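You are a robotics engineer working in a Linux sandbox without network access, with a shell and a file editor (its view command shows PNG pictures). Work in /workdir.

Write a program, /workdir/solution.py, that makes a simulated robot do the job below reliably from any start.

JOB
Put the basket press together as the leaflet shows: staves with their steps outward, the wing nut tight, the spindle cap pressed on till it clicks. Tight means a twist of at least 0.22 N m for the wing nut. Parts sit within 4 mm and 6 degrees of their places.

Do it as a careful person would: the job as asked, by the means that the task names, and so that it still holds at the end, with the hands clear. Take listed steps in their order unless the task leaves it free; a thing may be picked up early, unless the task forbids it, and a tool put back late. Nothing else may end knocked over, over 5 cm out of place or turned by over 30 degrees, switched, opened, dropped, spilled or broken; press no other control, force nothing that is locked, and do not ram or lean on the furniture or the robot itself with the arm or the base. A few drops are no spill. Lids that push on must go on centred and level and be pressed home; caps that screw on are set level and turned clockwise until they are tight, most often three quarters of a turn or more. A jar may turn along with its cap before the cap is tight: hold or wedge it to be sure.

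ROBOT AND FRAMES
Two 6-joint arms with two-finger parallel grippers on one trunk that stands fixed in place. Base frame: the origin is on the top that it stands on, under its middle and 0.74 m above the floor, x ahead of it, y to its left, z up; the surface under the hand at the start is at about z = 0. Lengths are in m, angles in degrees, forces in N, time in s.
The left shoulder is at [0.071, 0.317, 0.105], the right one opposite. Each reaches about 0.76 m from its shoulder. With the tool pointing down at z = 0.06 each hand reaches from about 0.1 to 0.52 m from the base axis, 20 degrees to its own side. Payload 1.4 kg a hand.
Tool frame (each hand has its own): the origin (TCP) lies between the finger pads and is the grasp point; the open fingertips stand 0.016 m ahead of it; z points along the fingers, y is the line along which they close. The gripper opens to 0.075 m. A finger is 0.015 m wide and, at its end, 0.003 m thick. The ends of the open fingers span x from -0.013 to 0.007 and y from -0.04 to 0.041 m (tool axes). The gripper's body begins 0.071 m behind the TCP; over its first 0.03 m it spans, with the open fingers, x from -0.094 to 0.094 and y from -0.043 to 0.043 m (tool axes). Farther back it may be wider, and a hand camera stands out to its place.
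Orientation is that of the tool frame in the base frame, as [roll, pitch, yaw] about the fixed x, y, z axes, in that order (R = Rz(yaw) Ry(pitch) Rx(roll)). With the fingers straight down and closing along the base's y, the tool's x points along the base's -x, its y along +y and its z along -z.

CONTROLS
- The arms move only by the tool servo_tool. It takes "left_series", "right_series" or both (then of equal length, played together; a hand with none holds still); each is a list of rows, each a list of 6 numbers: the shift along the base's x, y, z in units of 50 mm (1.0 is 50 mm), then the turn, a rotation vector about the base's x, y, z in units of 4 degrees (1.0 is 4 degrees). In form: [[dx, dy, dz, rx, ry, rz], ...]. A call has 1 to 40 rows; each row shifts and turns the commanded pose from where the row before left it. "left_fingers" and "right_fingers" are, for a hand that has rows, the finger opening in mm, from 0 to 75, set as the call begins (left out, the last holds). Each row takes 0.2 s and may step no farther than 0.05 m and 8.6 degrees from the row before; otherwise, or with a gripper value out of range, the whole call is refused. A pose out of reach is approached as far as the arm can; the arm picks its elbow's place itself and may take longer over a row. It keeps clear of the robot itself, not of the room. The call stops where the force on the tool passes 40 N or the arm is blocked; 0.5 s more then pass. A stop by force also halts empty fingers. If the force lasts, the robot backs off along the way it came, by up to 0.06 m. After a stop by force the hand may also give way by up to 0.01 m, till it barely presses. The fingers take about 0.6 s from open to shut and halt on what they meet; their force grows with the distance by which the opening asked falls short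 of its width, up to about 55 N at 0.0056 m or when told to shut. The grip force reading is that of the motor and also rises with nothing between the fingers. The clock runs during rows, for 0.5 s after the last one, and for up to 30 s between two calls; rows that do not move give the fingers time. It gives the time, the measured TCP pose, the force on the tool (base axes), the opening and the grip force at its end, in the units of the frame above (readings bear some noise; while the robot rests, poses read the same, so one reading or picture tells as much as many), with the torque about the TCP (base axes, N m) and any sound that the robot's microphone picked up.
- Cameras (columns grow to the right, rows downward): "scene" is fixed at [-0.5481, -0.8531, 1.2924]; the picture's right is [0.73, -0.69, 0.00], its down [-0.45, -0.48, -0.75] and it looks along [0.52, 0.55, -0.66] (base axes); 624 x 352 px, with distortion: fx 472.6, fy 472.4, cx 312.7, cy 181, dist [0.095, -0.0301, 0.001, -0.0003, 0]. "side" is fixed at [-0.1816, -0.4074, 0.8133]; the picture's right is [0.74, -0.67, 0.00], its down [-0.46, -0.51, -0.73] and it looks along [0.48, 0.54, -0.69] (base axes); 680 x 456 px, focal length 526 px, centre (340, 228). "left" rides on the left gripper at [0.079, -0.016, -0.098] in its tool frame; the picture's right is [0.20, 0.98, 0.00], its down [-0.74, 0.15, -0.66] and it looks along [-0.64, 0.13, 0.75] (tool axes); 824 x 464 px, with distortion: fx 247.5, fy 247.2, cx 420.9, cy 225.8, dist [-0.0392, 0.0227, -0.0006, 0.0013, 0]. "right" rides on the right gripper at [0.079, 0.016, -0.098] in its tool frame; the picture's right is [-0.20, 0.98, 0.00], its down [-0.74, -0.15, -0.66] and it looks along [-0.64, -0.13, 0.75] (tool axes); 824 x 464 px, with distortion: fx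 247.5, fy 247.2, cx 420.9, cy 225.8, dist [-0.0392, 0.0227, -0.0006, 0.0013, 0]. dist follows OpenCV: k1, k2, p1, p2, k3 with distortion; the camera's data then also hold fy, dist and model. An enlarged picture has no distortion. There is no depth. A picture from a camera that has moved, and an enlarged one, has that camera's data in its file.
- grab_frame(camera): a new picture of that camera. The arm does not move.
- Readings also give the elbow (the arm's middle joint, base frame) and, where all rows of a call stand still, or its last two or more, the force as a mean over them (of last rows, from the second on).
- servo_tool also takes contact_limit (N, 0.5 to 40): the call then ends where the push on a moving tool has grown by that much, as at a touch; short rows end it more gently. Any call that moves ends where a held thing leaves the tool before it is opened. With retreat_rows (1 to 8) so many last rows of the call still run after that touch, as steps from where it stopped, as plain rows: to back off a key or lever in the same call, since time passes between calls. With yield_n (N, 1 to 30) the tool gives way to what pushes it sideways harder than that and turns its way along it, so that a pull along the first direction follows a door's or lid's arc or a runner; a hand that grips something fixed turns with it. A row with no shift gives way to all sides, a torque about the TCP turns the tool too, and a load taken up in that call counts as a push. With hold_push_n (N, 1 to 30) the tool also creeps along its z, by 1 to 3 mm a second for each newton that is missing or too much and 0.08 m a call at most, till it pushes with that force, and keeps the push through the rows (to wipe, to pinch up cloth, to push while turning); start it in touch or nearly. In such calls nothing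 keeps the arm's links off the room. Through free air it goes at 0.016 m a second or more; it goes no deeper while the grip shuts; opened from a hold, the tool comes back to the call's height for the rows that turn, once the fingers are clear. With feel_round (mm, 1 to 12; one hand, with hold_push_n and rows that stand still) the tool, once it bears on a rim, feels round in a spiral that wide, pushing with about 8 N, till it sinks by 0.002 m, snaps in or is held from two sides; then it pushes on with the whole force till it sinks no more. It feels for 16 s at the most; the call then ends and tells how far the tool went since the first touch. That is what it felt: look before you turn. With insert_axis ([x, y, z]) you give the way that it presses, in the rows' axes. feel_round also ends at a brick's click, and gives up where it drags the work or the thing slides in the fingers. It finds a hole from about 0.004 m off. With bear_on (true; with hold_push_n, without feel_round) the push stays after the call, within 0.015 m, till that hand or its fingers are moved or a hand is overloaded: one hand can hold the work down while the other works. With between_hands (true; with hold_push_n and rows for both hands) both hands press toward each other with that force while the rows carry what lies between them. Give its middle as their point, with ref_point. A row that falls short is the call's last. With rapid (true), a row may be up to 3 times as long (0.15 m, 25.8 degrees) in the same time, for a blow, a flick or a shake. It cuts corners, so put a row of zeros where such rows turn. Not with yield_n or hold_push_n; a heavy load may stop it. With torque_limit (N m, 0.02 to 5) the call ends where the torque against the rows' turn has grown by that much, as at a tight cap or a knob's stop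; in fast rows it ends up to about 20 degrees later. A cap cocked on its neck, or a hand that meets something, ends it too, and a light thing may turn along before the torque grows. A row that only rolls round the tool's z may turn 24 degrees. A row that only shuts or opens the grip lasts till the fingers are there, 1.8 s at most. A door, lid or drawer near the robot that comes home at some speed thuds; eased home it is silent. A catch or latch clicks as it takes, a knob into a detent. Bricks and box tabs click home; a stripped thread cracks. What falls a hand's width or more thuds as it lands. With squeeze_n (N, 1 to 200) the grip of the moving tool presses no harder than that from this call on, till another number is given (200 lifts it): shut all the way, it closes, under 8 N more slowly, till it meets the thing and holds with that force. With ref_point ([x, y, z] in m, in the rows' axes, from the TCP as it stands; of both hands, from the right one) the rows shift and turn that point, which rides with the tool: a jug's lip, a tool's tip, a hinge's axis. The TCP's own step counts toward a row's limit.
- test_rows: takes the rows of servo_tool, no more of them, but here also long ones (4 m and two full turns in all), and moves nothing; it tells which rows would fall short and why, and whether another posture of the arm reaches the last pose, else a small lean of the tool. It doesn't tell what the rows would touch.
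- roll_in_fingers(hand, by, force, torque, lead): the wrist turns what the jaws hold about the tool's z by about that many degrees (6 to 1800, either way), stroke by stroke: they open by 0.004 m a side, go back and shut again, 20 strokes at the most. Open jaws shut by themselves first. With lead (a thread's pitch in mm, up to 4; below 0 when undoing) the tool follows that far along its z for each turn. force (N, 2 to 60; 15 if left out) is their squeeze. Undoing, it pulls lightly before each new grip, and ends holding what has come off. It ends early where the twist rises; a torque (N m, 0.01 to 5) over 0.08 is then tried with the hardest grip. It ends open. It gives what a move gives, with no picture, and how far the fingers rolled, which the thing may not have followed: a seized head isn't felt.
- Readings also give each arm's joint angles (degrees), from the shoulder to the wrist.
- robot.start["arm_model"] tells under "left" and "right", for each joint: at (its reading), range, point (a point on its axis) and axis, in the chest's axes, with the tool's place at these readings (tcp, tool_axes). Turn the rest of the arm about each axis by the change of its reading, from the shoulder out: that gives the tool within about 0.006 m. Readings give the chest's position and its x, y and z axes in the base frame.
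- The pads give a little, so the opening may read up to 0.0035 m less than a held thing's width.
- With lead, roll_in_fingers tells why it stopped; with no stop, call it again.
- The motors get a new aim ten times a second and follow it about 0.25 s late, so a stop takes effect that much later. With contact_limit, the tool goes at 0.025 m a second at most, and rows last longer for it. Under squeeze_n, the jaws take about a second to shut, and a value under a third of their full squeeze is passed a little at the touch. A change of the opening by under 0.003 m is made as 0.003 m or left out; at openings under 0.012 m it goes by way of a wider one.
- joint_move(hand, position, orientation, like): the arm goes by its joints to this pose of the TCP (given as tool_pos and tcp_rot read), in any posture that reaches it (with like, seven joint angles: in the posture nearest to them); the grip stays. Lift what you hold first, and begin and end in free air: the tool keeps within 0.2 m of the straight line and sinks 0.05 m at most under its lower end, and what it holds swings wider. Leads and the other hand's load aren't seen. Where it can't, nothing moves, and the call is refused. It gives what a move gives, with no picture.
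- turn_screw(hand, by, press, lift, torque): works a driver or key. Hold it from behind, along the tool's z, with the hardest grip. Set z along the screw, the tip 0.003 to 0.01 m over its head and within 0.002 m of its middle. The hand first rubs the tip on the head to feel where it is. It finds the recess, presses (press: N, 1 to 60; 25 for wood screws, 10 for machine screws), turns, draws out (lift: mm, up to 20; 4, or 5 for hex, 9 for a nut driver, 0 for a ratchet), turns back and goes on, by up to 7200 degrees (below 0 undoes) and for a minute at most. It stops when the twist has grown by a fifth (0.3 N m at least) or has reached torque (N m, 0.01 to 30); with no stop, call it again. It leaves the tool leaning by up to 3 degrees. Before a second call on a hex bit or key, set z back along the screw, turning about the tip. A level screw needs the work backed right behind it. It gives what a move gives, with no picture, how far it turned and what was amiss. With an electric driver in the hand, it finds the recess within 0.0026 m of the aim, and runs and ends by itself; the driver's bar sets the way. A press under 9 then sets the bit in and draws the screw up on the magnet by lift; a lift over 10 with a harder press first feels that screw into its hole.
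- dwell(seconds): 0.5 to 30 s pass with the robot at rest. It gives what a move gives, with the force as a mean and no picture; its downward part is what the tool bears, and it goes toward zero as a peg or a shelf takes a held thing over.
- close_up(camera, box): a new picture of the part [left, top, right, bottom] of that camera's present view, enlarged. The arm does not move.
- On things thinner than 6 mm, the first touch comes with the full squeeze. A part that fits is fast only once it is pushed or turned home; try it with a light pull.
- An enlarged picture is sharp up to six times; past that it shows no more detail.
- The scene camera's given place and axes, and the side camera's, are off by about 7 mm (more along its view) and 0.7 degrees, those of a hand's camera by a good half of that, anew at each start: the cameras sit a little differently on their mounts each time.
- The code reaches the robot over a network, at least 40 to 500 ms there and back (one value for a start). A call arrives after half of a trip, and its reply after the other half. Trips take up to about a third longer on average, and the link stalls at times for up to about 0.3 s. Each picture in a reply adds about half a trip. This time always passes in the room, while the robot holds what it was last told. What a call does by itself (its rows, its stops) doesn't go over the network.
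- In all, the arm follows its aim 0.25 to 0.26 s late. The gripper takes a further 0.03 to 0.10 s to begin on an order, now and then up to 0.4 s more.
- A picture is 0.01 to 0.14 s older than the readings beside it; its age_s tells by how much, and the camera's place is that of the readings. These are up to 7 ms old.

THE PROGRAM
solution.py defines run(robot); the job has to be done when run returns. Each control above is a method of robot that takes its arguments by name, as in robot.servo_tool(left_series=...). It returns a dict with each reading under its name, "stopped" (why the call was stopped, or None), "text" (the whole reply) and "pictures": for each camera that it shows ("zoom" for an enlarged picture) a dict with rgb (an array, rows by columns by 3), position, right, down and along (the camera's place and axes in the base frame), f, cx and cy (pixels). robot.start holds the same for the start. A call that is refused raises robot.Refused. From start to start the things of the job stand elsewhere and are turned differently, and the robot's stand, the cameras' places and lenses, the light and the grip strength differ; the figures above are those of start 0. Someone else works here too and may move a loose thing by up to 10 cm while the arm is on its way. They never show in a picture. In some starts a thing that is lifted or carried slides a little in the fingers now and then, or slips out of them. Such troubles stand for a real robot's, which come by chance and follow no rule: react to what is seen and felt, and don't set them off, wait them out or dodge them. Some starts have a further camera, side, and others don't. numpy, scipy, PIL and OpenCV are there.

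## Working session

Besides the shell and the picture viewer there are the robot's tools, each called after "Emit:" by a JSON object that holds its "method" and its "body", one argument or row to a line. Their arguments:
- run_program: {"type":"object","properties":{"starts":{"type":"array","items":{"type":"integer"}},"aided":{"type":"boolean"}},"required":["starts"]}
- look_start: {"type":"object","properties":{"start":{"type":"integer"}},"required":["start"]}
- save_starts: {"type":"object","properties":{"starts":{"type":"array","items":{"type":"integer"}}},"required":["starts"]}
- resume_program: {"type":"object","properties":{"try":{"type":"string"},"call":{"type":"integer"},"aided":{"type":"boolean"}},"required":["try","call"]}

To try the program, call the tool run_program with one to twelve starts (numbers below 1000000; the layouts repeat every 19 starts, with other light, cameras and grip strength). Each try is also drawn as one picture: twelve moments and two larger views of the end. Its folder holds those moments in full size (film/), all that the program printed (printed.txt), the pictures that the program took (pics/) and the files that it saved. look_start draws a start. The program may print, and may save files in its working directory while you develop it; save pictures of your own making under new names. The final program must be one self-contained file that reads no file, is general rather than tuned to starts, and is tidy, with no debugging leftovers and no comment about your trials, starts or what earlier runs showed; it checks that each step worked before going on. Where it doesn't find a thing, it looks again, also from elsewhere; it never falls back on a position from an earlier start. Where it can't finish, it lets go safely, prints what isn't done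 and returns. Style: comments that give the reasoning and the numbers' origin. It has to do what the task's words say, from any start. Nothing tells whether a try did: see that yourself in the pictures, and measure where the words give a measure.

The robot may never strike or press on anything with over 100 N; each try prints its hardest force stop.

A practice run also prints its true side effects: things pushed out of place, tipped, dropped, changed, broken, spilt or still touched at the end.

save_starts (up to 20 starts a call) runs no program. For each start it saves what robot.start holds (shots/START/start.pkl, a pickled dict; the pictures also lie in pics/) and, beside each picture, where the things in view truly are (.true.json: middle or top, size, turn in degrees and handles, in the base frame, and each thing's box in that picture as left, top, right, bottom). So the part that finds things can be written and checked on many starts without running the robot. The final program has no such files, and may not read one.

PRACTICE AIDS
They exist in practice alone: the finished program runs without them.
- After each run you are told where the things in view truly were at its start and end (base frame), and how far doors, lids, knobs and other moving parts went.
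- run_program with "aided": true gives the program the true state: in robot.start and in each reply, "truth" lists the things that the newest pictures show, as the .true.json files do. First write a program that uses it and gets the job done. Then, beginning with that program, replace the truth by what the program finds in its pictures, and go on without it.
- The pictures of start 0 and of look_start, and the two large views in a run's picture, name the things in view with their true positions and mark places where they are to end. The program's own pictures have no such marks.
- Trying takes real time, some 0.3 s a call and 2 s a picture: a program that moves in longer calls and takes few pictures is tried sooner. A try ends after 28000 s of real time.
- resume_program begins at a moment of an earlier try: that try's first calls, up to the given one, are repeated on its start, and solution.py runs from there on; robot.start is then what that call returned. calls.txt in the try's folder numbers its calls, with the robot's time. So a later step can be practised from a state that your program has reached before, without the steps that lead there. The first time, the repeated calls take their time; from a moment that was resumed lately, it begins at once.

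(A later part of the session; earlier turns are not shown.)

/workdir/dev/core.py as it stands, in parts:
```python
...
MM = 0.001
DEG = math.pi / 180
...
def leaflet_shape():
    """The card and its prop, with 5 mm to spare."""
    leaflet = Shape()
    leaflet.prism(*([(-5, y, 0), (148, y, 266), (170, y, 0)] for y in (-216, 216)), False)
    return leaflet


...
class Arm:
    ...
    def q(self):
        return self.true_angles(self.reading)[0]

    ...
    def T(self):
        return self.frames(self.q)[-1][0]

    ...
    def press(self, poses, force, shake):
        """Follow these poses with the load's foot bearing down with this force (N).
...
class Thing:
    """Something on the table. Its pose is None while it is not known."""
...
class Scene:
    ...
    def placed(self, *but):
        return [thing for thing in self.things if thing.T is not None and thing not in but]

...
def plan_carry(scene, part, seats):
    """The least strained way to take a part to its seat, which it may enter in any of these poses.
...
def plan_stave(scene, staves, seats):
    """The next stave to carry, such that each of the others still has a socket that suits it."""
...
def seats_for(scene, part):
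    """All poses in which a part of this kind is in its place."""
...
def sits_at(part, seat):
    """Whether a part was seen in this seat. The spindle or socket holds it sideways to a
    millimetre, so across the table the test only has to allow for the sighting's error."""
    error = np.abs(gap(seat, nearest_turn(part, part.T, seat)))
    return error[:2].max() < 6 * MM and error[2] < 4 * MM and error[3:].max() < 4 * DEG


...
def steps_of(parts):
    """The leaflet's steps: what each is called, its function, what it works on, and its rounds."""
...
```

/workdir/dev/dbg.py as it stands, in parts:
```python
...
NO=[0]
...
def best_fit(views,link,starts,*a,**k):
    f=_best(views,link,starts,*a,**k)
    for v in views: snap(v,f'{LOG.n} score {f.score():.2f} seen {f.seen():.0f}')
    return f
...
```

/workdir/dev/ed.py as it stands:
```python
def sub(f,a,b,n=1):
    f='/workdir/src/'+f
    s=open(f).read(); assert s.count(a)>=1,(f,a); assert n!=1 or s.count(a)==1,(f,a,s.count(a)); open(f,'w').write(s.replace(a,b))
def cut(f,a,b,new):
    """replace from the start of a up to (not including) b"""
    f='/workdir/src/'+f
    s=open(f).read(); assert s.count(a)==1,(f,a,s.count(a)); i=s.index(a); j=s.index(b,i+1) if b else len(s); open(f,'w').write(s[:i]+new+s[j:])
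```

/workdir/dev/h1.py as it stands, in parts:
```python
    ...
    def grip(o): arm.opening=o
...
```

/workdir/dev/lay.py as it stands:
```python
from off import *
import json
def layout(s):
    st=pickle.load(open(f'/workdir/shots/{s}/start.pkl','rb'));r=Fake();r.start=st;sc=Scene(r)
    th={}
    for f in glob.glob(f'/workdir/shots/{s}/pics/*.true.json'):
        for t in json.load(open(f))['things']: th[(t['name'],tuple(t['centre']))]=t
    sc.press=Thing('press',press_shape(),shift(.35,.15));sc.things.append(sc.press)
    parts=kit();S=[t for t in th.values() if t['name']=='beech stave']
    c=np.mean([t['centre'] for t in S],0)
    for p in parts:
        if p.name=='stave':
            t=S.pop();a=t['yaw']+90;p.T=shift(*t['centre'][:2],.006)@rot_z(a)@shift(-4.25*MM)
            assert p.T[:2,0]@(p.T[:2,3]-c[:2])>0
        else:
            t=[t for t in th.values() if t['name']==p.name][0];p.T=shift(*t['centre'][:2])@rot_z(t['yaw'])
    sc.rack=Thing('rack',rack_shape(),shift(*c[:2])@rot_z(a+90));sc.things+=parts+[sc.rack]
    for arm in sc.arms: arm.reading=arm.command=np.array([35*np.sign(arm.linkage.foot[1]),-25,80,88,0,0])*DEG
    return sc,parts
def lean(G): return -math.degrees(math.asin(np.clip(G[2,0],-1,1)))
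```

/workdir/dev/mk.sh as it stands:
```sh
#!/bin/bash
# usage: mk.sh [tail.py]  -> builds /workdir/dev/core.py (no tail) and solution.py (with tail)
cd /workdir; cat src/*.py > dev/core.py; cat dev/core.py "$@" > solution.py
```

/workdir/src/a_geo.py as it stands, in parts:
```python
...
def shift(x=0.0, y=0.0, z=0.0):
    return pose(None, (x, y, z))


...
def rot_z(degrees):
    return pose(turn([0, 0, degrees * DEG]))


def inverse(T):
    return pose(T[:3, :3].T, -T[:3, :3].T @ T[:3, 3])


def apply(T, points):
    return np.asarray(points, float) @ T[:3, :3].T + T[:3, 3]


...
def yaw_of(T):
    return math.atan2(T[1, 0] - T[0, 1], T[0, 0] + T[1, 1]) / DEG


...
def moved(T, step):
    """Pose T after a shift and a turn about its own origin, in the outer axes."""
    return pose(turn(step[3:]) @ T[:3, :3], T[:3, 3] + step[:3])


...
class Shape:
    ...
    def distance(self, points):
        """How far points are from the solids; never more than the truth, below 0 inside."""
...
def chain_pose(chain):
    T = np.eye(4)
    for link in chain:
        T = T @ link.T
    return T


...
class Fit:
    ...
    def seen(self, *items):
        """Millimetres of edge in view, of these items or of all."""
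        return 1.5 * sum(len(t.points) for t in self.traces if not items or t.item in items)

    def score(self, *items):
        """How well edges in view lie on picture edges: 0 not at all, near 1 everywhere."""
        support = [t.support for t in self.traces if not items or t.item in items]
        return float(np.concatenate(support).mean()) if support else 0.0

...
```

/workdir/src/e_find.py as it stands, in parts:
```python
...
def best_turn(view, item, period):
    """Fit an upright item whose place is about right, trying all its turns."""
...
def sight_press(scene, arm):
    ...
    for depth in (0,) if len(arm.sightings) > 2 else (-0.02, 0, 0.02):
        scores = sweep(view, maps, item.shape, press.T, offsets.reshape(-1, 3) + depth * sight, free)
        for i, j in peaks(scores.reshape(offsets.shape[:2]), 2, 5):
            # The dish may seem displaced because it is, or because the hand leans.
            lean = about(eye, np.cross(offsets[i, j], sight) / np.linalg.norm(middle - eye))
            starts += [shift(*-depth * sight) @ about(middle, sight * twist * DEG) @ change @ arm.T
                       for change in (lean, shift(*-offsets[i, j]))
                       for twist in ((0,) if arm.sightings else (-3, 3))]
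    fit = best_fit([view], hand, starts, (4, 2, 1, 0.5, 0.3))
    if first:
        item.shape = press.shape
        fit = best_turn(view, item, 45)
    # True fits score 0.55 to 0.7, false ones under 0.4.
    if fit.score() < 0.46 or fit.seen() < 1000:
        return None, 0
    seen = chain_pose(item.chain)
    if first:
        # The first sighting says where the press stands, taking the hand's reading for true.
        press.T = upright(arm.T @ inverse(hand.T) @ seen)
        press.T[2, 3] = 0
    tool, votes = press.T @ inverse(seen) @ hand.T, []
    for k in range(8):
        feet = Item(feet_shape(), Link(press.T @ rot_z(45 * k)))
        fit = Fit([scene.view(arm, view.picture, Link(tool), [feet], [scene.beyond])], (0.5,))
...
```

View /workdir/pics/m.png

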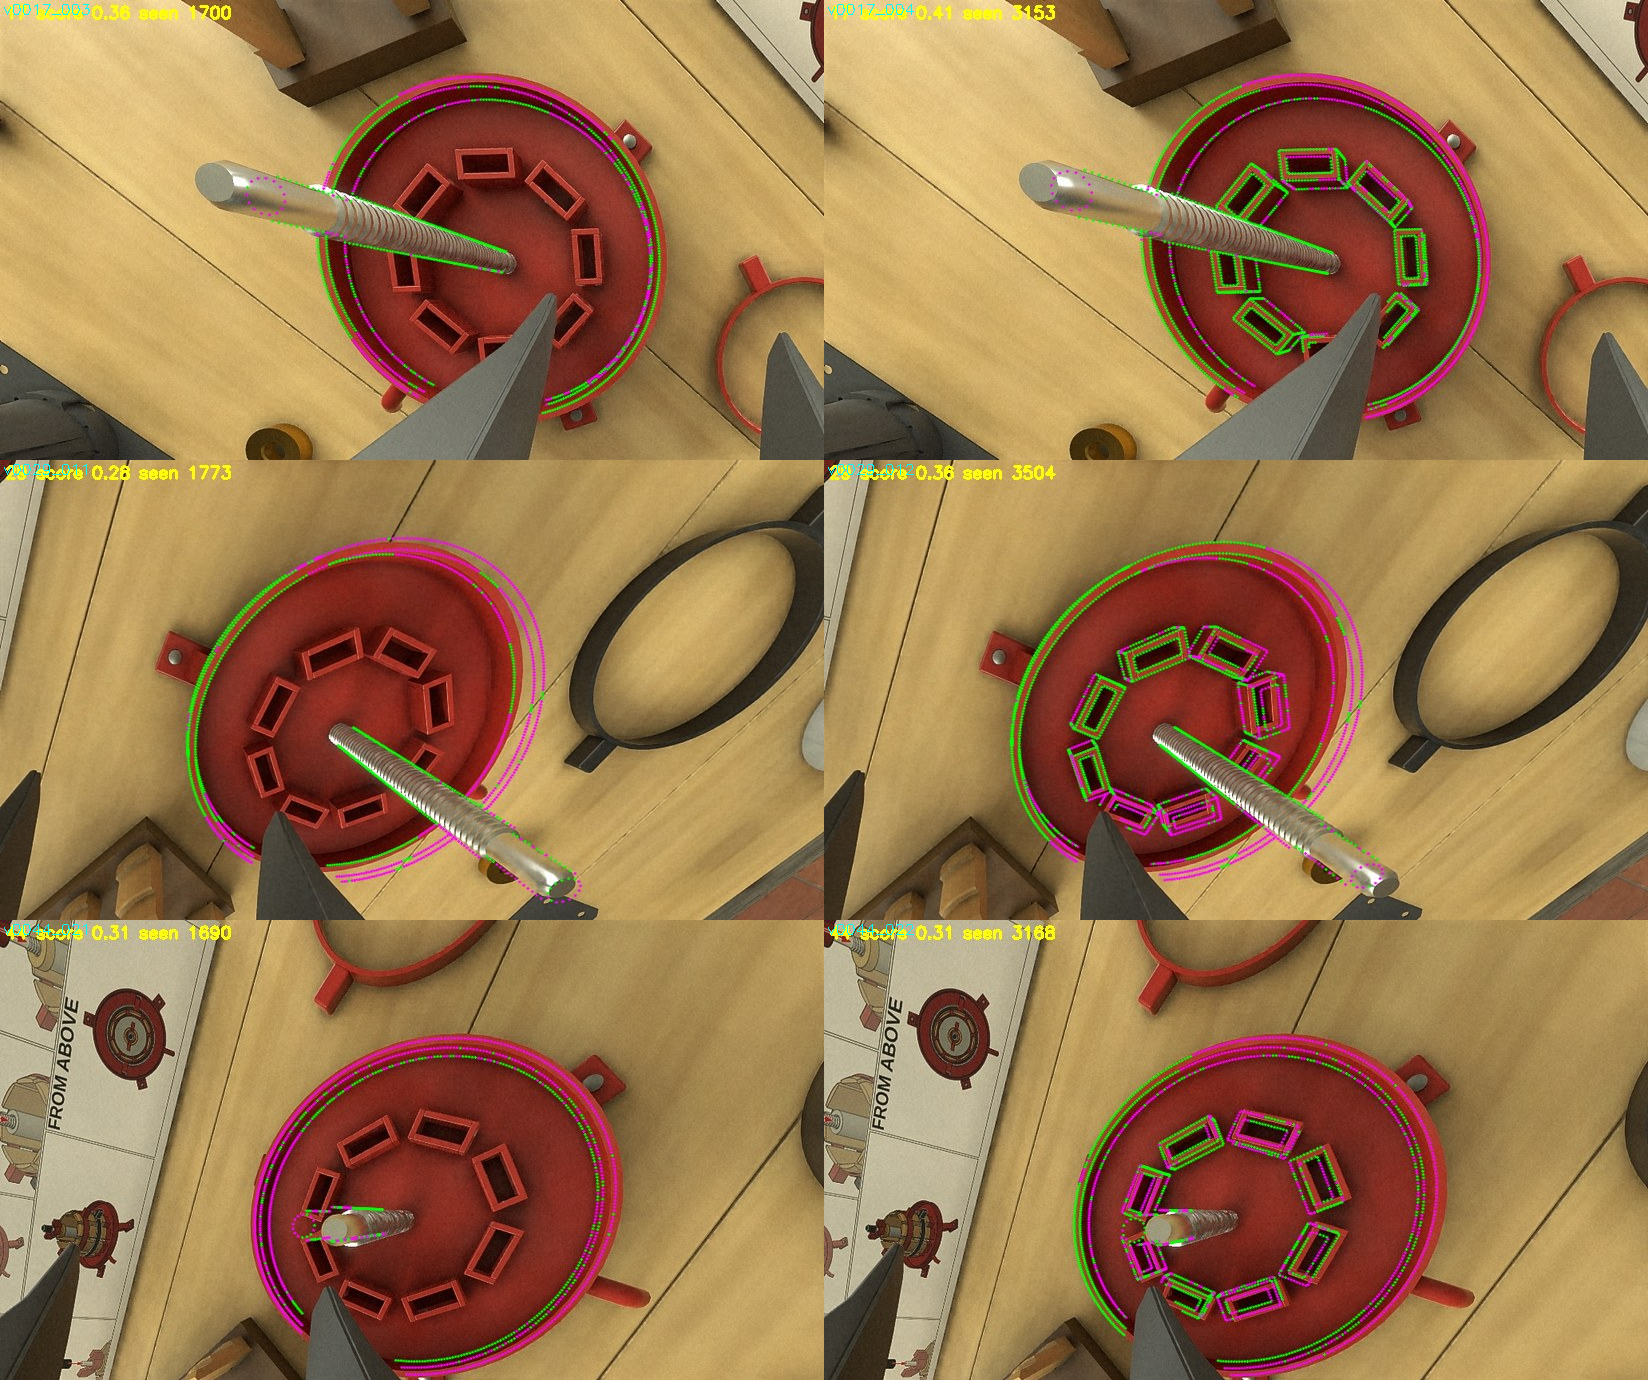

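```bash
cd /workdir/dev; python3 - <<'E'
from ed import *
cut('e_find.py','''    fit = best_fit([view], hand, starts, (4, 2, 1, 0.5, 0.3))''','''    seen = chain_pose(item.chain)''','''    for attempt in range(5):
        fit = best_fit([view], hand, starts, (4, 2, 1, 0.5, 0.3)[attempt > 0:])
        if first:
            item.shape = press.shape
            fit = best_turn(view, item, 45)
        # True fits score 0.55 to 0.7, false ones under 0.45.
        if fit.score() > 0.53:
            break
        # The rim's edges lie close together, and a fit that leans can pair the wrong ones.
        steps = scene.random.normal(size=(12, 6)) * [3 * MM, 3 * MM, 8 * MM, 4 * DEG, 4 * DEG, 0]
        starts = [hand.T] + [moved(shift(*middle), step) @ shift(*-middle) @ hand.T for step in steps]
    if fit.score() < 0.48 or fit.seen() < 1000:
        return None, 0
''')
E
./mk.sh dev/dbg.py; python3 h1.py 12
```

```text
12 True [0.39 0.12]
 0.36/1700 0.41/3153 0.64/3158 0.64/3159 -> 17 [  4.93 -11.71  -3.05   4.41   1.86  -0.  ] 3.7s
 0.38/1656 0.35/3094 0.45/3044 0.62/3008 -> 20 [ 15.96  -2.05 -10.79   0.67   5.23   0.  ] 4.0s
 0.33/1780 0.28/3282 0.31/3308 0.37/3246 0.40/3210 0.43/3218 0.68/3114 0.68/3120 -> 23 [14.18 -3.33 -2.75  1.19  5.08 -0.  ] 7.2s
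 0.28/1372 0.39/2874 0.67/2919 0.67/2918 -> 26 [ 17.46  -1.   -12.01   0.33   5.78   0.  ] 3.5s
 0.31/1780 0.57/3530 -> 29 [13.5  -2.8  -6.11  0.9   4.32 -0.  ] 2.0s
 0.32/1701 0.34/3286 0.36/3268 0.40/3256 0.62/3286 0.64/3318 -> 32 [17.16 -0.21 -7.29  0.07  5.81 -0.  ] 5.5s
 0.32/1678 0.29/3276 0.34/3352 0.33/3327 0.41/3147 0.67/3278 -> 35 [16.93  0.13 -5.71 -0.05  5.78  0.  ] 5.7s
 0.31/1740 0.32/3231 0.32/3291 0.34/3306 0.41/3224 0.67/3123 -> 38 [22.65 -0.48 -8.36  0.12  5.5   0.  ] 4.9s
 0.29/1671 0.29/3274 0.33/3266 0.35/3200 0.39/3164 0.65/3134 -> 41 [20.39 -3.71 -9.57  1.04  5.71  0.  ] 4.8s
 0.31/1712 0.65/3062 -> 44 [ 18.7   -0.54 -18.26   0.14   4.97   0.  ] 2.0s
 0.40/1668 0.36/3225 0.36/3238 0.36/3219 0.67/3162 0.67/3166 -> 47 [ 21.5    3.73 -15.38  -0.97   5.59   0.  ] 5.4s
 0.20/1694 0.27/3435 0.30/3471 0.31/3441 0.63/3296 0.64/3296 -> 50 [ 14.94  -2.68 -17.93   0.88   4.9   -0.  ] 5.7s
 0.23/1590 0.25/3150 0.29/2979 0.30/2956 0.32/2840 0.32/2840 0.33/2835 0.33/2841 0.37/2824 0.37/2820 -> 53 None 7.4s
 0.29/1545 0.25/3270 0.30/3296 0.33/3303 0.65/3294 0.65/3291 -> 56 [ 13.55  -7.03 -11.5    2.05   3.95   0.  ] 5.1s
 0.44/1948 0.64/3700 -> 59 [ 20.61 -10.24 -12.95   2.16   4.34   0.  ] 1.8s
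 0.45/1358 0.36/2818 0.36/2775 0.38/2726 0.38/2718 0.38/2698 0.41/2646 0.68/2616 -> 62 [ 10.94 -11.09  -7.87   2.92   2.89  -0.  ] 5.5s
 0.31/1413 0.27/3054 0.30/3045 0.31/3045 0.30/3027 0.30/3030 0.30/3027 0.30/3024 0.33/2870 0.33/2844 -> 65 None 7.7s
 0.26/1875 0.24/3597 0.24/3574 0.24/3570 0.24/3570 0.25/3568 0.27/3620 0.27/3618 0.27/3536 0.27/3532 -> 68 None 9.4s
```

```bash
cd /workdir/dev; cat > p5.py <<'E'
from lay import *
def setup(s,seed):
    sc,parts=layout(s);rg=np.random.default_rng(seed*100+s)
    if seed:
        for a in sc.arms: a.errors[3:6]=rg.uniform(-5,5,3)*DEG;a.errors[6:10]=rg.uniform(0,3,4)*DEG
    sc.things.append(Thing('leaflet',leaflet_shape(),shift(.55,.15)));sc.parts=parts
    return sc,parts,rg
def do(sc,group):
    seats=seats_for(sc,group[0]);out=''
    for _ in range(len(group)+3):
        loose=[p for p in group if not any(sits_at(p,S) for S in seats)]
        if not loose: break
        try: pl=plan_stave(sc,loose,[S for S in seats if not any(sits_at(p,S) for p in group)]) if len(group)>1 else plan_carry(sc,group[0],seats)
        except Trouble as e:
            out+='[NO] ';p=[p for p in group if p.T is None][0];p.T=[S for S in seats if not any(q.T is not None and sits_at(q,S) for q in group)][0];continue
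        pl.part.T=pl.goal
        if len(group)==1 or pl.strain>4 or not pl.final: out+=f"{pl.arm.hand[0]}{lean(pl.grip.T):.0f}:{pl.strain:.1f}{'' if pl.final else '*'}{'' if not pl.drop else '(d%d)'%(pl.drop/MM)} "
    return out+'| '
if __name__=='__main__':
  seed=int(sys.argv[1])
  for s in map(int,sys.argv[2:]):
    sc,parts,rg=setup(s,seed);t=time.time();out=''
    for st in steps_of(parts):
        if st[1] is seat_next: out+=do(sc,st[2])
        else: st[2].T=shift(z=-.0105)@st[2].T
    print(s,out,f'{time.time()-t:.0f}s',flush=True)
E
(python3 p5.py 1 0 1 2 3 4 5 6 7 8 > /tmp/a.txt 2>&1 &) ; python3 p5.py 1 9 10 11 12 14 15 16 17 18 > /tmp/b.txt 2>&1; sleep 5; cat /tmp/a.txt /tmp/b.txt
```

```text
0 l-38:3.6(d9) | | r40:1.0 | r40:1.0 | r55:0.6 | l35:1.0 | l45:0.9 | l30:1.0 |  7s
1 l-38:3.6(d9) | | r40:1.1 | r40:0.9 | r55:0.6 | r45:0.9 | l25:1.0 | l30:1.1 |  7s
2 l50:5.0(d38) | | r40:1.0 | r40:2.0 | r55:0.6 | r45:1.0 | l25:1.1 | l30:1.0 |  6s
3 l-38:3.6(d9) | l10:5.7 | r40:0.9 | r35:5.6* r40:0.9 | r55:0.6 | l35:1.0 | l-25:6.4* l45:0.8 | l30:1.3 |  14s
4 l50:5.0(d38) | | r40:0.9 | r40:1.9 | r55:0.6 | l45:1.0 | l-35:1.3 | l30:1.0 |  7s
5 l-38:3.7(d9) | | r35:2.6 | r40:1.0 | r55:0.6 | l45:1.0 | l45:0.9 | l30:0.9 |  7s
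6 l-34:3.7(d9) | | r45:1.2 | r40:1.4 | r55:0.6 | l45:1.0 | l25:1.0 | l30:1.0 |  7s
7 l-38:4.0(d9) | | r40:1.0 | r35:5.2 | r55:0.6 | r45:1.6 | l-35:4.4 | l30:1.0 |  8s
8 l50:5.0(d38) | | r40:1.0 | r40:1.0 | r55:0.6 | l35:1.0 | l-25:3.4 | l30:1.1 |  7s
9 l50:5.0(d38) | | r40:1.0 | r35:5.6* r40:0.9 | r55:0.6 | r45:0.9 | l-35:1.8 | l30:1.0 |  10s
10 l-42:4.5(d9) | | r40:1.6 | r40:1.1 | r55:0.6 | l-35:1.3 | l25:1.1 | l30:1.0 |  7s
11 l-38:3.9(d9) | l15:5.9 l15:7.1 | r40:1.3 | r40:4.0 | r55:0.6 | l-35:1.4 | l-35:1.5 | l30:1.1 |  6s
12 l50:5.0(d38) | | r40:1.1 | r40:0.9 | r55:0.6 | r45:0.9 | l45:0.9 | l30:1.0 |  6s
14 l-34:3.5(d9) | | r40:1.1 | r40:1.1 | r55:0.6 | l35:1.0 | l-35:1.7 | l30:1.0 |  7s
15 l-34:3.5(d9) | | r40:1.0 | r40:1.1 | r55:0.6 | r45:0.9 | l45:0.8 | l30:1.1 |  7s
16 l-38:3.8(d9) | | r40:2.0 | r40:0.9 | r55:0.6 | l35:1.0 | l-25:7.9* l45:0.8 | l30:1.0 |  11s
17 l50:5.0(d38) | | r35:7.0 | r40:1.0 | r55:0.6 | r45:1.0 | l35:0.9 | l30:1.0 |  7s
18 l50:5.0(d38) | | r40:1.0 | r40:0.9 | r55:0.6 | l35:1.0 | l45:0.8 | l30:1.2 |  8s
```

```bash
cd /workdir/dev; cat > p6.py <<'E'
from p5 import *
seed=int(sys.argv[1])
for s in map(int,sys.argv[2:]):
    sc,parts,rg=setup(s,seed);t=time.time();out=''
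    for st in steps_of(parts):
        if st[1] is not seat_next: st[2].T=shift(z=-.0105)@st[2].T;continue
        g=st[2];seats=seats_for(sc,g[0])
        if len(g)>1:
            for p,S in zip(g,seats): p.T=S
            continue
        p=g[0];T0=p.T
        for k in range(2):
            while True:
                a=rg.uniform(0,7);T=shift(*np.array([math.cos(a),math.sin(a)])*rg.uniform(.05,.1))@T0@rot_z(rg.uniform(-30,30))
                P=apply(T,p.skin.reshape(-1,3))
                if min(o.shape.distance(apply(inverse(o.T),P)).min() for o in sc.placed(p))>.015: break
            p.T=T;r=do(sc,g)
            if 'NO' in r or any(float(x.split(':')[1].split('*')[0].split('(')[0])>9 for x in r.split() if ':' in x): out+=f'\n   {p.name} {T[:2,3]/MM} yaw {yaw_of(T):.0f} {r}'
    print(s,out,f'{time.time()-t:.0f}s',flush=True)
E
(python3 p6.py 2 0 1 2 3 4 5 6 7 8 > /tmp/a.txt 2>&1 &) ; python3 p6.py 2 9 10 11 12 14 15 16 17 18 > /tmp/b.txt 2>&1; sleep 15; cat /tmp/a.txt /tmp/b.txt
```

```text
0  16s
1  15s
2  12s
3 
   spindle cap [128.9  311.68] yaw -103 [NO] |  24s
4  10s
5  13s
6  11s
7  14s
8  13s
9  18s
10  18s
11  13s
12  12s
14  14s
15  12s
16  13s
17  14s
18  15s
```

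```bash
cd /workdir; dev/mk.sh dev/dbg.py; python3 -c "import ast;ast.parse(open('solution.py').read())"
```

```text
(no output)
```

Emit:
{"method": "run_program", "body": {
  "starts": [1,3,7,9,10,12,0,11,15,16,17,18],
  "aided": true
}}

```text
start 1: the program ran to its end; ended at 2362 s after 1075 calls; force stops 0; side effects: none; picture: runs/037_start1/film.png
truly, at the start (base frame, m): drain plate middle [0.246, -0.188, 0.011], turned -89.0 degrees; beech stave middle [0.335, 0.559, 0.053], turned 84.0 degrees; beech stave middle [0.329, 0.498, 0.053], turned 84.0 degrees; beech stave middle [0.322, 0.436, 0.053], turned 84.0 degrees; beech stave middle [0.316, 0.374, 0.053], turned 84.0 degrees; beech stave middle [0.412, 0.551, 0.053], turned -96.0 degrees; beech stave middle [0.405, 0.49, 0.053], turned -96.0 degrees; beech stave middle [0.399, 0.428, 0.053], turned -96.0 degrees; beech stave middle [0.392, 0.366, 0.053], turned -96.0 degrees; wide hoop middle [0.232, 0.025, 0.007], turned -110.0 degrees; narrow hoop middle [0.416, 0.005, 0.007], turned -111.0 degrees; press plate middle [0.387, -0.268, 0.044], turned -109.0 degrees; thrust collar middle [0.185, 0.211, 0.005], turned -54.0 degrees; wing nut middle [0.196, 0.33, 0.013], turned -121.0 degrees; spindle cap middle [0.132, 0.461, 0.011], turned -59.0 degrees; stave holder middle [0.364, 0.463, 0.01], turned -96.0 degrees
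truly, at the end (base frame, m): drain plate middle [0.35, 0.15, 0.047], turned -39.0 degrees; beech stave middle [0.387, 0.187, 0.084], turned -45.0 degrees; beech stave middle [0.35, 0.202, 0.083], turned 0.0 degrees; beech stave middle [0.313, 0.187, 0.083], turned 45.0 degrees; beech stave middle [0.402, 0.15, 0.084], turned -90.0 degrees; beech stave middle [0.387, 0.113, 0.084], turned -135.0 degrees; beech stave middle [0.298, 0.15, 0.083], turned 90.0 degrees; beech stave middle [0.313, 0.113, 0.083], turned 135.0 degrees; beech stave middle [0.35, 0.098, 0.084], turned 180.0 degrees; wide hoop middle [0.35, 0.151, 0.075], turned -90.0 degrees; narrow hoop middle [0.35, 0.15, 0.111], turned -90.0 degrees; press plate middle [0.351, 0.15, 0.102], turned -97.0 degrees; thrust collar middle [0.35, 0.15, 0.151], turned -42.0 degrees; wing nut middle [0.35, 0.15, 0.169], turned 136.0 degrees; spindle cap middle [0.35, 0.15, 0.189], turned 128.0 degrees; stave holder middle [0.363, 0.463, 0.01], turned -96.0 degrees
                                                                                                                                                                                                                                                                                                                                                                                                                                                                                                                                                                                                                                                                                                                                                                                                                                                                                                                                                                                                                                                                                                                                                                                                                                                                                                                                                                                                                    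                                                                                                                                                                                                                                                                                                                                                                                                                                                                                                                                                                                                                                                                                                                                                                                                                                                                                                                                                                                                                                                                                                                                                               2362s cpu 199 []

start 3: the program ran to its end; ended at 2864 s after 1194 calls; force stops 0; side effects: none; picture: runs/037_start3/film.png
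truly, at the start (base frame, m): drain plate middle [0.21, -0.143, 0.011], turned -97.0 degrees; beech stave middle [0.387, 0.44, 0.053], turned 104.0 degrees; beech stave middle [0.402, 0.38, 0.053], turned 104.0 degrees; beech stave middle [0.417, 0.32, 0.053], turned 104.0 degrees; beech stave middle [0.432, 0.26, 0.053], turned 104.0 degrees; beech stave middle [0.462, 0.459, 0.053], turned -76.0 degrees; beech stave middle [0.477, 0.398, 0.053], turned -76.0 degrees; beech stave middle [0.491, 0.338, 0.053], turned -76.0 degrees; beech stave middle [0.506, 0.278, 0.053], turned -76.0 degrees; wide hoop middle [0.216, 0.024, 0.007], turned -68.0 degrees; narrow hoop middle [0.483, -0.076, 0.007], turned -103.0 degrees; press plate middle [0.422, -0.238, 0.044], turned -100.0 degrees; thrust collar middle [0.236, 0.326, 0.005], turned -106.0 degrees; wing nut middle [0.146, 0.322, 0.013], turned -86.0 degrees; spindle cap middle [0.164, 0.401, 0.011], turned -79.0 degrees; tea light middle [0.41, -0.59, 0.028], turned 114.0 degrees
truly, at the end (base frame, m): drain plate middle [0.35, 0.15, 0.047], turned -36.0 degrees; beech stave middle [0.387, 0.187, 0.083], turned -45.0 degrees; beech stave middle [0.402, 0.15, 0.084], turned -90.0 degrees; beech stave middle [0.35, 0.099, 0.084], turned -180.0 degrees; beech stave middle [0.387, 0.114, 0.084], turned -135.0 degrees; beech stave middle [0.313, 0.114, 0.084], turned 135.0 degrees; beech stave middle [0.298, 0.15, 0.083], turned 90.0 degrees; beech stave middle [0.35, 0.203, 0.083], turned 0.0 degrees; beech stave middle [0.313, 0.187, 0.083], turned 45.0 degrees; wide hoop middle [0.35, 0.151, 0.075], turned -88.0 degrees; narrow hoop middle [0.35, 0.151, 0.111], turned -90.0 degrees; press plate middle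 [0.351, 0.15, 0.102], turned -84.0 degrees; thrust collar middle [0.35, 0.151, 0.151], turned -180.0 degrees; wing nut middle [0.35, 0.15, 0.168], turned -10.0 degrees; spindle cap middle [0.35, 0.15, 0.189], turned 154.0 degrees; tea light middle [0.31, -0.59, 0.028], turned 153.0 degrees
                                                                                                                                                                                                                                                                                                                                                                                                                                                                                                                                                                                                                                                                                                                                                                                                                                                                                                                                                                                                                                                                                                                                                                                                                                                                                                                                                                                                                                                                                                                                                                                                                                                                                                                                                                                                                                                                                                                                                                                                                                                                                                                                                                                            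                                                                                                                                                                                                                                                                                                                                         2864s cpu 208 ['657:left arm cannot get down to the wing nut']

start 7: the program ran to its end; ended at 1321 s after 598 calls; force stops 0; side effects: none; picture: runs/037_start7/film.png
truly, at the start (base frame, m): drain plate middle [0.139, -0.143, 0.011], turned -100.0 degrees; beech stave middle [0.337, 0.455, 0.053], turned 89.0 degrees; beech stave middle [0.337, 0.393, 0.053], turned 89.0 degrees; beech stave middle [0.335, 0.331, 0.053], turned 89.0 degrees; beech stave middle [0.334, 0.269, 0.053], turned 89.0 degrees; beech stave middle [0.415, 0.454, 0.053], turned -91.0 degrees; beech stave middle [0.413, 0.392, 0.053], turned -91.0 degrees; beech stave middle [0.412, 0.33, 0.053], turned -91.0 degrees; beech stave middle [0.411, 0.268, 0.053], turned -91.0 degrees; wide hoop middle [0.24, 0.003, 0.007], turned -94.0 degrees; narrow hoop middle [0.412, -0.01, 0.007], turned -101.0 degrees; press plate middle [0.357, -0.239, 0.044], turned -92.0 degrees; thrust collar middle [0.122, 0.225, 0.005], turned -50.0 degrees; wing nut middle [0.152, 0.293, 0.013], turned -92.0 degrees; spindle cap middle [0.375, 0.528, 0.011], turned -52.0 degrees; tea light middle [0.41, -0.59, 0.028], turned 114.0 degrees
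truly, at the end (base frame, m): drain plate middle [0.35, 0.15, 0.047], turned 73.0 degrees; beech stave middle [0.261, 0.358, 0.007], turned 138.0 degrees; beech stave middle [0.402, 0.15, 0.084], turned -90.0 degrees; beech stave middle [0.314, 0.187, 0.084], turned 45.0 degrees; beech stave middle [0.313, 0.113, 0.084], turned 135.0 degrees; beech stave middle [0.298, 0.15, 0.084], turned 90.0 degrees; beech stave middle [0.35, 0.097, 0.083], turned -180.0 degrees; beech stave middle [0.35, 0.202, 0.084], turned -1.0 degrees; beech stave middle [0.387, 0.187, 0.084], turned -45.0 degrees; wide hoop middle [0.24, 0.003, 0.007], turned -94.0 degrees; narrow hoop middle [0.412, -0.01, 0.007], turned -101.0 degrees; press plate middle [0.357, -0.239, 0.044], turned -92.0 degrees; thrust collar middle [0.122, 0.225, 0.005], turned -50.0 degrees; wing nut middle [0.152, 0.293, 0.013], turned -92.0 degrees; spindle cap middle [0.375, 0.528, 0.011], turned -52.0 degrees; stave holder middle [0.373, 0.362, 0.01], turned -91.0 degrees
                                                                                                                                                                                                                                                                                                                                                                                                                                                                                                                                                                                                                                                                                                                                                                                                                                                                                                                                                                                                                                                                                                                                                                                                                                                                                                                                                                                                         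                                                                                                                                                                                                                                                                                                                                                                                                                                                                                                                                                                                                                                                                                                                                                                                                                                           1321s cpu 267 ['113:drain plate is not where it was', '276:stave slipped in the fingers', '432:stave slipped in the fingers', '451:and can take the stave to its seat', '469:and can take the stave to its seat', '487:and can take the stave to its seat', '505:and can take the stave to its seat', '523:and can take the stave to its seat']

start 9: the program ran to its end; ended at 2553 s after 1147 calls; force stops 0; side effects: none; picture: runs/037_start9/film.png
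truly, at the start (base frame, m): drain plate middle [0.356, -0.211, 0.011], turned -92.0 degrees; beech stave middle [0.31, 0.557, 0.053], turned 90.0 degrees; beech stave middle [0.31, 0.495, 0.053], turned 90.0 degrees; beech stave middle [0.31, 0.433, 0.053], turned 90.0 degrees; beech stave middle [0.31, 0.371, 0.053], turned 90.0 degrees; beech stave middle [0.387, 0.557, 0.053], turned -90.0 degrees; beech stave middle [0.387, 0.495, 0.053], turned -90.0 degrees; beech stave middle [0.387, 0.433, 0.053], turned -90.0 degrees; beech stave middle [0.386, 0.371, 0.053], turned -90.0 degrees; wide hoop middle [0.198, 0.02, 0.007], turned -76.0 degrees; narrow hoop middle [0.425, -0.007, 0.007], turned -55.0 degrees; press plate middle [0.511, -0.208, 0.044], turned -86.0 degrees; thrust collar middle [0.198, 0.18, 0.005], turned -94.0 degrees; wing nut middle [0.186, 0.309, 0.013], turned -76.0 degrees; spindle cap middle [0.228, 0.477, 0.011], turned -93.0 degrees; stave holder middle [0.348, 0.464, 0.01], turned -90.0 degrees
truly, at the end (base frame, m): drain plate middle [0.35, 0.15, 0.047], turned 11.0 degrees; beech stave middle [0.35, 0.202, 0.084], turned 0.0 degrees; beech stave middle [0.401, 0.15, 0.084], turned -90.0 degrees; beech stave middle [0.387, 0.186, 0.084], turned -45.0 degrees; beech stave middle [0.313, 0.187, 0.083], turned 45.0 degrees; beech stave middle [0.386, 0.113, 0.084], turned -135.0 degrees; beech stave middle [0.297, 0.15, 0.083], turned 90.0 degrees; beech stave middle [0.313, 0.113, 0.083], turned 135.0 degrees; beech stave middle [0.35, 0.098, 0.083], turned -180.0 degrees; wide hoop middle [0.349, 0.15, 0.075], turned -90.0 degrees; narrow hoop middle [0.349, 0.15, 0.111], turned -90.0 degrees; press plate middle [0.35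, 0.149, 0.102], turned -76.0 degrees; thrust collar middle [0.35, 0.151, 0.151], turned -66.0 degrees; wing nut middle [0.35, 0.15, 0.168], turned -140.0 degrees; spindle cap middle [0.35, 0.15, 0.189], turned 173.0 degrees; stave holder middle [0.348, 0.464, 0.01], turned -90.0 degrees
                                                                                                                                                                                                                                                                                                                                                                                                                                                                                                                                                                                                                                                                                                                                                                                                                                                                                                                                                                                                                                                                                                                                                                                                                                                                                                                                                                                                                                                                                                                                                                                                                                                                                                                                                                                                                                                                                                                                                                                                                                                                                                                                                                                               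                                                                                                                                                                                                                                                                                                                                                                                    2553s cpu 217 []

start 10: the program ran to its end; ended at 2302 s after 1085 calls; force stops 0; side effects: none; picture: runs/037_start10/film.png
truly, at the start (base frame, m): drain plate middle [0.306, -0.219, 0.011], turned -92.0 degrees; beech stave middle [0.459, 0.47, 0.053], turned 66.0 degrees; beech stave middle [0.434, 0.413, 0.053], turned 66.0 degrees; beech stave middle [0.409, 0.357, 0.053], turned 66.0 degrees; beech stave middle [0.385, 0.299, 0.054], turned 66.0 degrees; beech stave middle [0.529, 0.439, 0.053], turned -114.0 degrees; beech stave middle [0.504, 0.383, 0.053], turned -114.0 degrees; beech stave middle [0.48, 0.326, 0.053], turned -114.0 degrees; beech stave middle [0.455, 0.269, 0.053], turned -114.0 degrees; wide hoop middle [0.208, 0.003, 0.007], turned -120.0 degrees; narrow hoop middle [0.465, -0.067, 0.007], turned -76.0 degrees; press plate middle [0.406, -0.214, 0.044], turned -85.0 degrees; thrust collar middle [0.144, 0.258, 0.005], turned -65.0 degrees; wing nut middle [0.172, 0.373, 0.013], turned -90.0 degrees; spindle cap middle [0.161, 0.469, 0.011], turned -105.0 degrees; tea light middle [0.41, -0.59, 0.028], turned 114.0 degrees
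truly, at the end (base frame, m): drain plate middle [0.35, 0.15, 0.047], turned -22.0 degrees; beech stave middle [0.35, 0.202, 0.084], turned -1.0 degrees; beech stave middle [0.386, 0.186, 0.084], turned -45.0 degrees; beech stave middle [0.401, 0.15, 0.084], turned -90.0 degrees; beech stave middle [0.313, 0.187, 0.083], turned 45.0 degrees; beech stave middle [0.387, 0.114, 0.084], turned -135.0 degrees; beech stave middle [0.297, 0.15, 0.083], turned 90.0 degrees; beech stave middle [0.35, 0.098, 0.083], turned 180.0 degrees; beech stave middle [0.313, 0.113, 0.083], turned 135.0 degrees; wide hoop middle [0.349, 0.149, 0.075], turned -89.0 degrees; narrow hoop middle [0.349, 0.15, 0.111], turned -90.0 degrees; press plate middle [0.351, 0.15, 0.102], turned -1.0 degrees; thrust collar middle [0.35, 0.149, 0.151], turned 8.0 degrees; wing nut middle [0.35, 0.15, 0.168], turned 132.0 degrees; spindle cap middle [0.35, 0.15, 0.189], turned 88.0 degrees; tea light middle [0.31, -0.59, 0.028], turned 153.0 degrees
                                                                                                                                                                                                                                                                                                                                                                                                                                                                                                                                                                                                                                                                                                                                                                                                                                                                                                                                                                                                                                                                                                                                                                                                                                                                                                                                                                                                                       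                                                                                                                                                                                                                                                                                                                                                                                                                                                                                                                                                                                                                                                                                                                                                                                                                                                                                                                                                                                                                                                                                                                                                            2302s cpu 205 []

start 12: the program ran to its end; ended at 2479 s after 1183 calls; force stops 0; side effects: none; picture: runs/037_start12/film.png
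truly, at the start (base frame, m): drain plate middle [0.267, -0.242, 0.011], turned -86.0 degrees; beech stave middle [0.438, 0.485, 0.053], turned 64.0 degrees; beech stave middle [0.411, 0.429, 0.053], turned 64.0 degrees; beech stave middle [0.385, 0.373, 0.053], turned 64.0 degrees; beech stave middle [0.358, 0.317, 0.053], turned 64.0 degrees; beech stave middle [0.507, 0.452, 0.053], turned -116.0 degrees; beech stave middle [0.48, 0.396, 0.053], turned -116.0 degrees; beech stave middle [0.454, 0.34, 0.053], turned -116.0 degrees; beech stave middle [0.427, 0.284, 0.053], turned -116.0 degrees; wide hoop middle [0.165, 0.032, 0.007], turned -90.0 degrees; narrow hoop middle [0.427, -0.026, 0.007], turned -109.0 degrees; press plate middle [0.469, -0.23, 0.044], turned -88.0 degrees; thrust collar middle [0.149, 0.192, 0.005], turned -74.0 degrees; wing nut middle [0.211, 0.441, 0.013], turned -97.0 degrees; spindle cap middle [0.246, 0.537, 0.011], turned -81.0 degrees; tea light middle [0.41, -0.59, 0.028], turned 114.0 degrees
truly, at the end (base frame, m): drain plate middle [0.35, 0.15, 0.047], turned 0.0 degrees; beech stave middle [0.401, 0.15, 0.084], turned -90.0 degrees; beech stave middle [0.386, 0.186, 0.084], turned -45.0 degrees; beech stave middle [0.35, 0.202, 0.084], turned -1.0 degrees; beech stave middle [0.313, 0.187, 0.083], turned 45.0 degrees; beech stave middle [0.387, 0.114, 0.084], turned -135.0 degrees; beech stave middle [0.313, 0.113, 0.083], turned 135.0 degrees; beech stave middle [0.35, 0.098, 0.083], turned -180.0 degrees; beech stave middle [0.298, 0.15, 0.083], turned 90.0 degrees; wide hoop middle [0.349, 0.15, 0.075], turned -90.0 degrees; narrow hoop middle [0.349, 0.149, 0.111], turned -90.0 degrees; press plate middle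 [0.351, 0.15, 0.102], turned -4.0 degrees; thrust collar middle [0.35, 0.151, 0.151], turned -98.0 degrees; wing nut middle [0.35, 0.15, 0.169], turned 135.0 degrees; spindle cap middle [0.246, 0.537, 0.011], turned -81.0 degrees; stave holder middle [0.432, 0.385, 0.01], turned -115.0 degrees
                                                                                                                                                                                                                                                                                                                                                                                                                                                                                                                                                                                                                                                                                                                                                                                                                                                                                                                                                                                                                                                                                                                                                                                                                                                                                                                                                                                                                                                                                                                                                                                                                                                                                                                                                                                                                                                                                                                                                                                                                                                                                                                                                                                    2479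s cpu 307 ['152:fingers did not close on the drain plate: so', '665:wing nut slipped in the fingers', '1121:and can take the spindle cap to its seat', '1127:and can take the spindle cap to its seat', '1133:and can take the spindle cap to its seat', '1139:and can take the spindle cap to its seat', '1145:and can take the spindle cap to its seat', '1151:and can take the spindle cap to its seat']

start 0: the program ran to its end; ended at 2543 s after 1151 calls; force stops 0; side effects: none; picture: runs/037_start0/film.png
truly, at the start (base frame, m): drain plate middle [0.245, -0.156, 0.011], turned -74.0 degrees; beech stave middle [0.415, 0.46, 0.053], turned 80.0 degrees; beech stave middle [0.405, 0.399, 0.053], turned 80.0 degrees; beech stave middle [0.394, 0.337, 0.053], turned 80.0 degrees; beech stave middle [0.384, 0.276, 0.053], turned 80.0 degrees; beech stave middle [0.491, 0.447, 0.053], turned -100.0 degrees; beech stave middle [0.48, 0.386, 0.053], turned -100.0 degrees; beech stave middle [0.47, 0.325, 0.053], turned -100.0 degrees; beech stave middle [0.46, 0.264, 0.053], turned -100.0 degrees; wide hoop middle [0.225, 0.007, 0.007], turned -78.0 degrees; narrow hoop middle [0.404, -0.023, 0.007], turned -82.0 degrees; press plate middle [0.478, -0.221, 0.044], turned -120.0 degrees; thrust collar middle [0.322, 0.299, 0.005], turned -67.0 degrees; wing nut middle [0.24, 0.42, 0.013], turned -96.0 degrees; spindle cap middle [0.337, 0.44, 0.011], turned -69.0 degrees; tea light middle [0.41, -0.59, 0.028], turned 114.0 degrees
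truly, at the end (base frame, m): drain plate middle [0.35, 0.15, 0.047], turned 87.0 degrees; beech stave middle [0.35, 0.201, 0.084], turned 0.0 degrees; beech stave middle [0.401, 0.15, 0.084], turned -90.0 degrees; beech stave middle [0.386, 0.186, 0.084], turned -45.0 degrees; beech stave middle [0.313, 0.187, 0.084], turned 45.0 degrees; beech stave middle [0.35, 0.097, 0.083], turned -180.0 degrees; beech stave middle [0.297, 0.15, 0.083], turned 90.0 degrees; beech stave middle [0.387, 0.113, 0.084], turned -134.0 degrees; beech stave middle [0.313, 0.113, 0.083], turned 135.0 degrees; wide hoop middle [0.349, 0.149, 0.075], turned -90.0 degrees; narrow hoop middle [0.349, 0.148, 0.111], turned -89.0 degrees; press plate middle [0.35, 0.15, 0.102], turned -31.0 degrees; thrust collar middle [0.35, 0.15, 0.151], turned -53.0 degrees; wing nut middle [0.35, 0.15, 0.168], turned 146.0 degrees; spindle cap middle [0.268, 0.447, 0.011], turned -73.0 degrees; tea light middle [0.31, -0.59, 0.028], turned 153.0 degrees
                                                                                                                                                                                                                                                                                                                                                                                                                                                                                                                                                                                                                                                                                                                                                                                                                                                                                                                                                                                                                                                                                                                                                                                                                                                                                                                                                                                                                   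                                                                                                                                                                                                                                                                                                                                                                                                                                                                                                                                                                                                                                                                                                                                                                   2543s cpu 258 ['1089:spindle cap is not where it was', '1095:and can take the spindle cap to its seat', '1101:and can take the spindle cap to its seat', '1107:and can take the spindle cap to its seat', '1113:and can take the spindle cap to its seat', '1119:and can take the spindle cap to its seat', '1125:and can take the spindle cap to its seat', '1131:and can take the spindle cap to its seat']

start 11: the program ran to its end; ended at 1076 s after 478 calls; force stops 0; side effects: none; picture: runs/037_start11/film.png
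truly, at the start (base frame, m): drain plate middle [0.193, -0.228, 0.011], turned -101.0 degrees; beech stave middle [0.399, 0.476, 0.053], turned 93.0 degrees; beech stave middle [0.402, 0.414, 0.053], turned 93.0 degrees; beech stave middle [0.405, 0.352, 0.053], turned 93.0 degrees; beech stave middle [0.408, 0.29, 0.053], turned 93.0 degrees; beech stave middle [0.476, 0.48, 0.053], turned -87.0 degrees; beech stave middle [0.478, 0.418, 0.053], turned -87.0 degrees; beech stave middle [0.481, 0.356, 0.053], turned -87.0 degrees; beech stave middle [0.484, 0.294, 0.053], turned -87.0 degrees; wide hoop middle [0.206, 0.0, 0.007], turned -111.0 degrees; narrow hoop middle [0.413, 0.001, 0.007], turned -82.0 degrees; press plate middle [0.405, -0.236, 0.044], turned -112.0 degrees; thrust collar middle [0.157, 0.258, 0.005], turned -110.0 degrees; wing nut middle [0.172, 0.408, 0.013], turned -108.0 degrees; spindle cap middle [0.244, 0.437, 0.011], turned -100.0 degrees; tea light middle [0.41, -0.59, 0.028], turned 114.0 degrees
truly, at the end (base frame, m): drain plate middle [0.35, 0.151, 0.047], turned 74.0 degrees; beech stave middle [0.314, 0.187, 0.084], turned 45.0 degrees; beech stave middle [0.35, 0.202, 0.084], turned 0.0 degrees; beech stave middle [0.387, 0.187, 0.084], turned -45.0 degrees; beech stave middle [0.298, 0.15, 0.084], turned 89.0 degrees; beech stave middle [0.35, 0.098, 0.084], turned 180.0 degrees; beech stave middle [0.314, 0.113, 0.084], turned 135.0 degrees; beech stave middle [0.479, 0.356, 0.053], turned -88.0 degrees; beech stave middle [0.387, 0.113, 0.083], turned -135.0 degrees; wide hoop middle [0.206, 0.0, 0.007], turned -111.0 degrees; narrow hoop middle [0.413, 0.001, 0.007], turned -82.0 degrees; press plate middle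 [0.405, -0.236, 0.044], turned -112.0 degrees; thrust collar middle [0.157, 0.258, 0.005], turned -110.0 degrees; wing nut middle [0.172, 0.408, 0.013], turned -108.0 degrees; spindle cap middle [0.244, 0.437, 0.011], turned -100.0 degrees; tea light middle [0.31, -0.59, 0.028], turned 153.0 degrees
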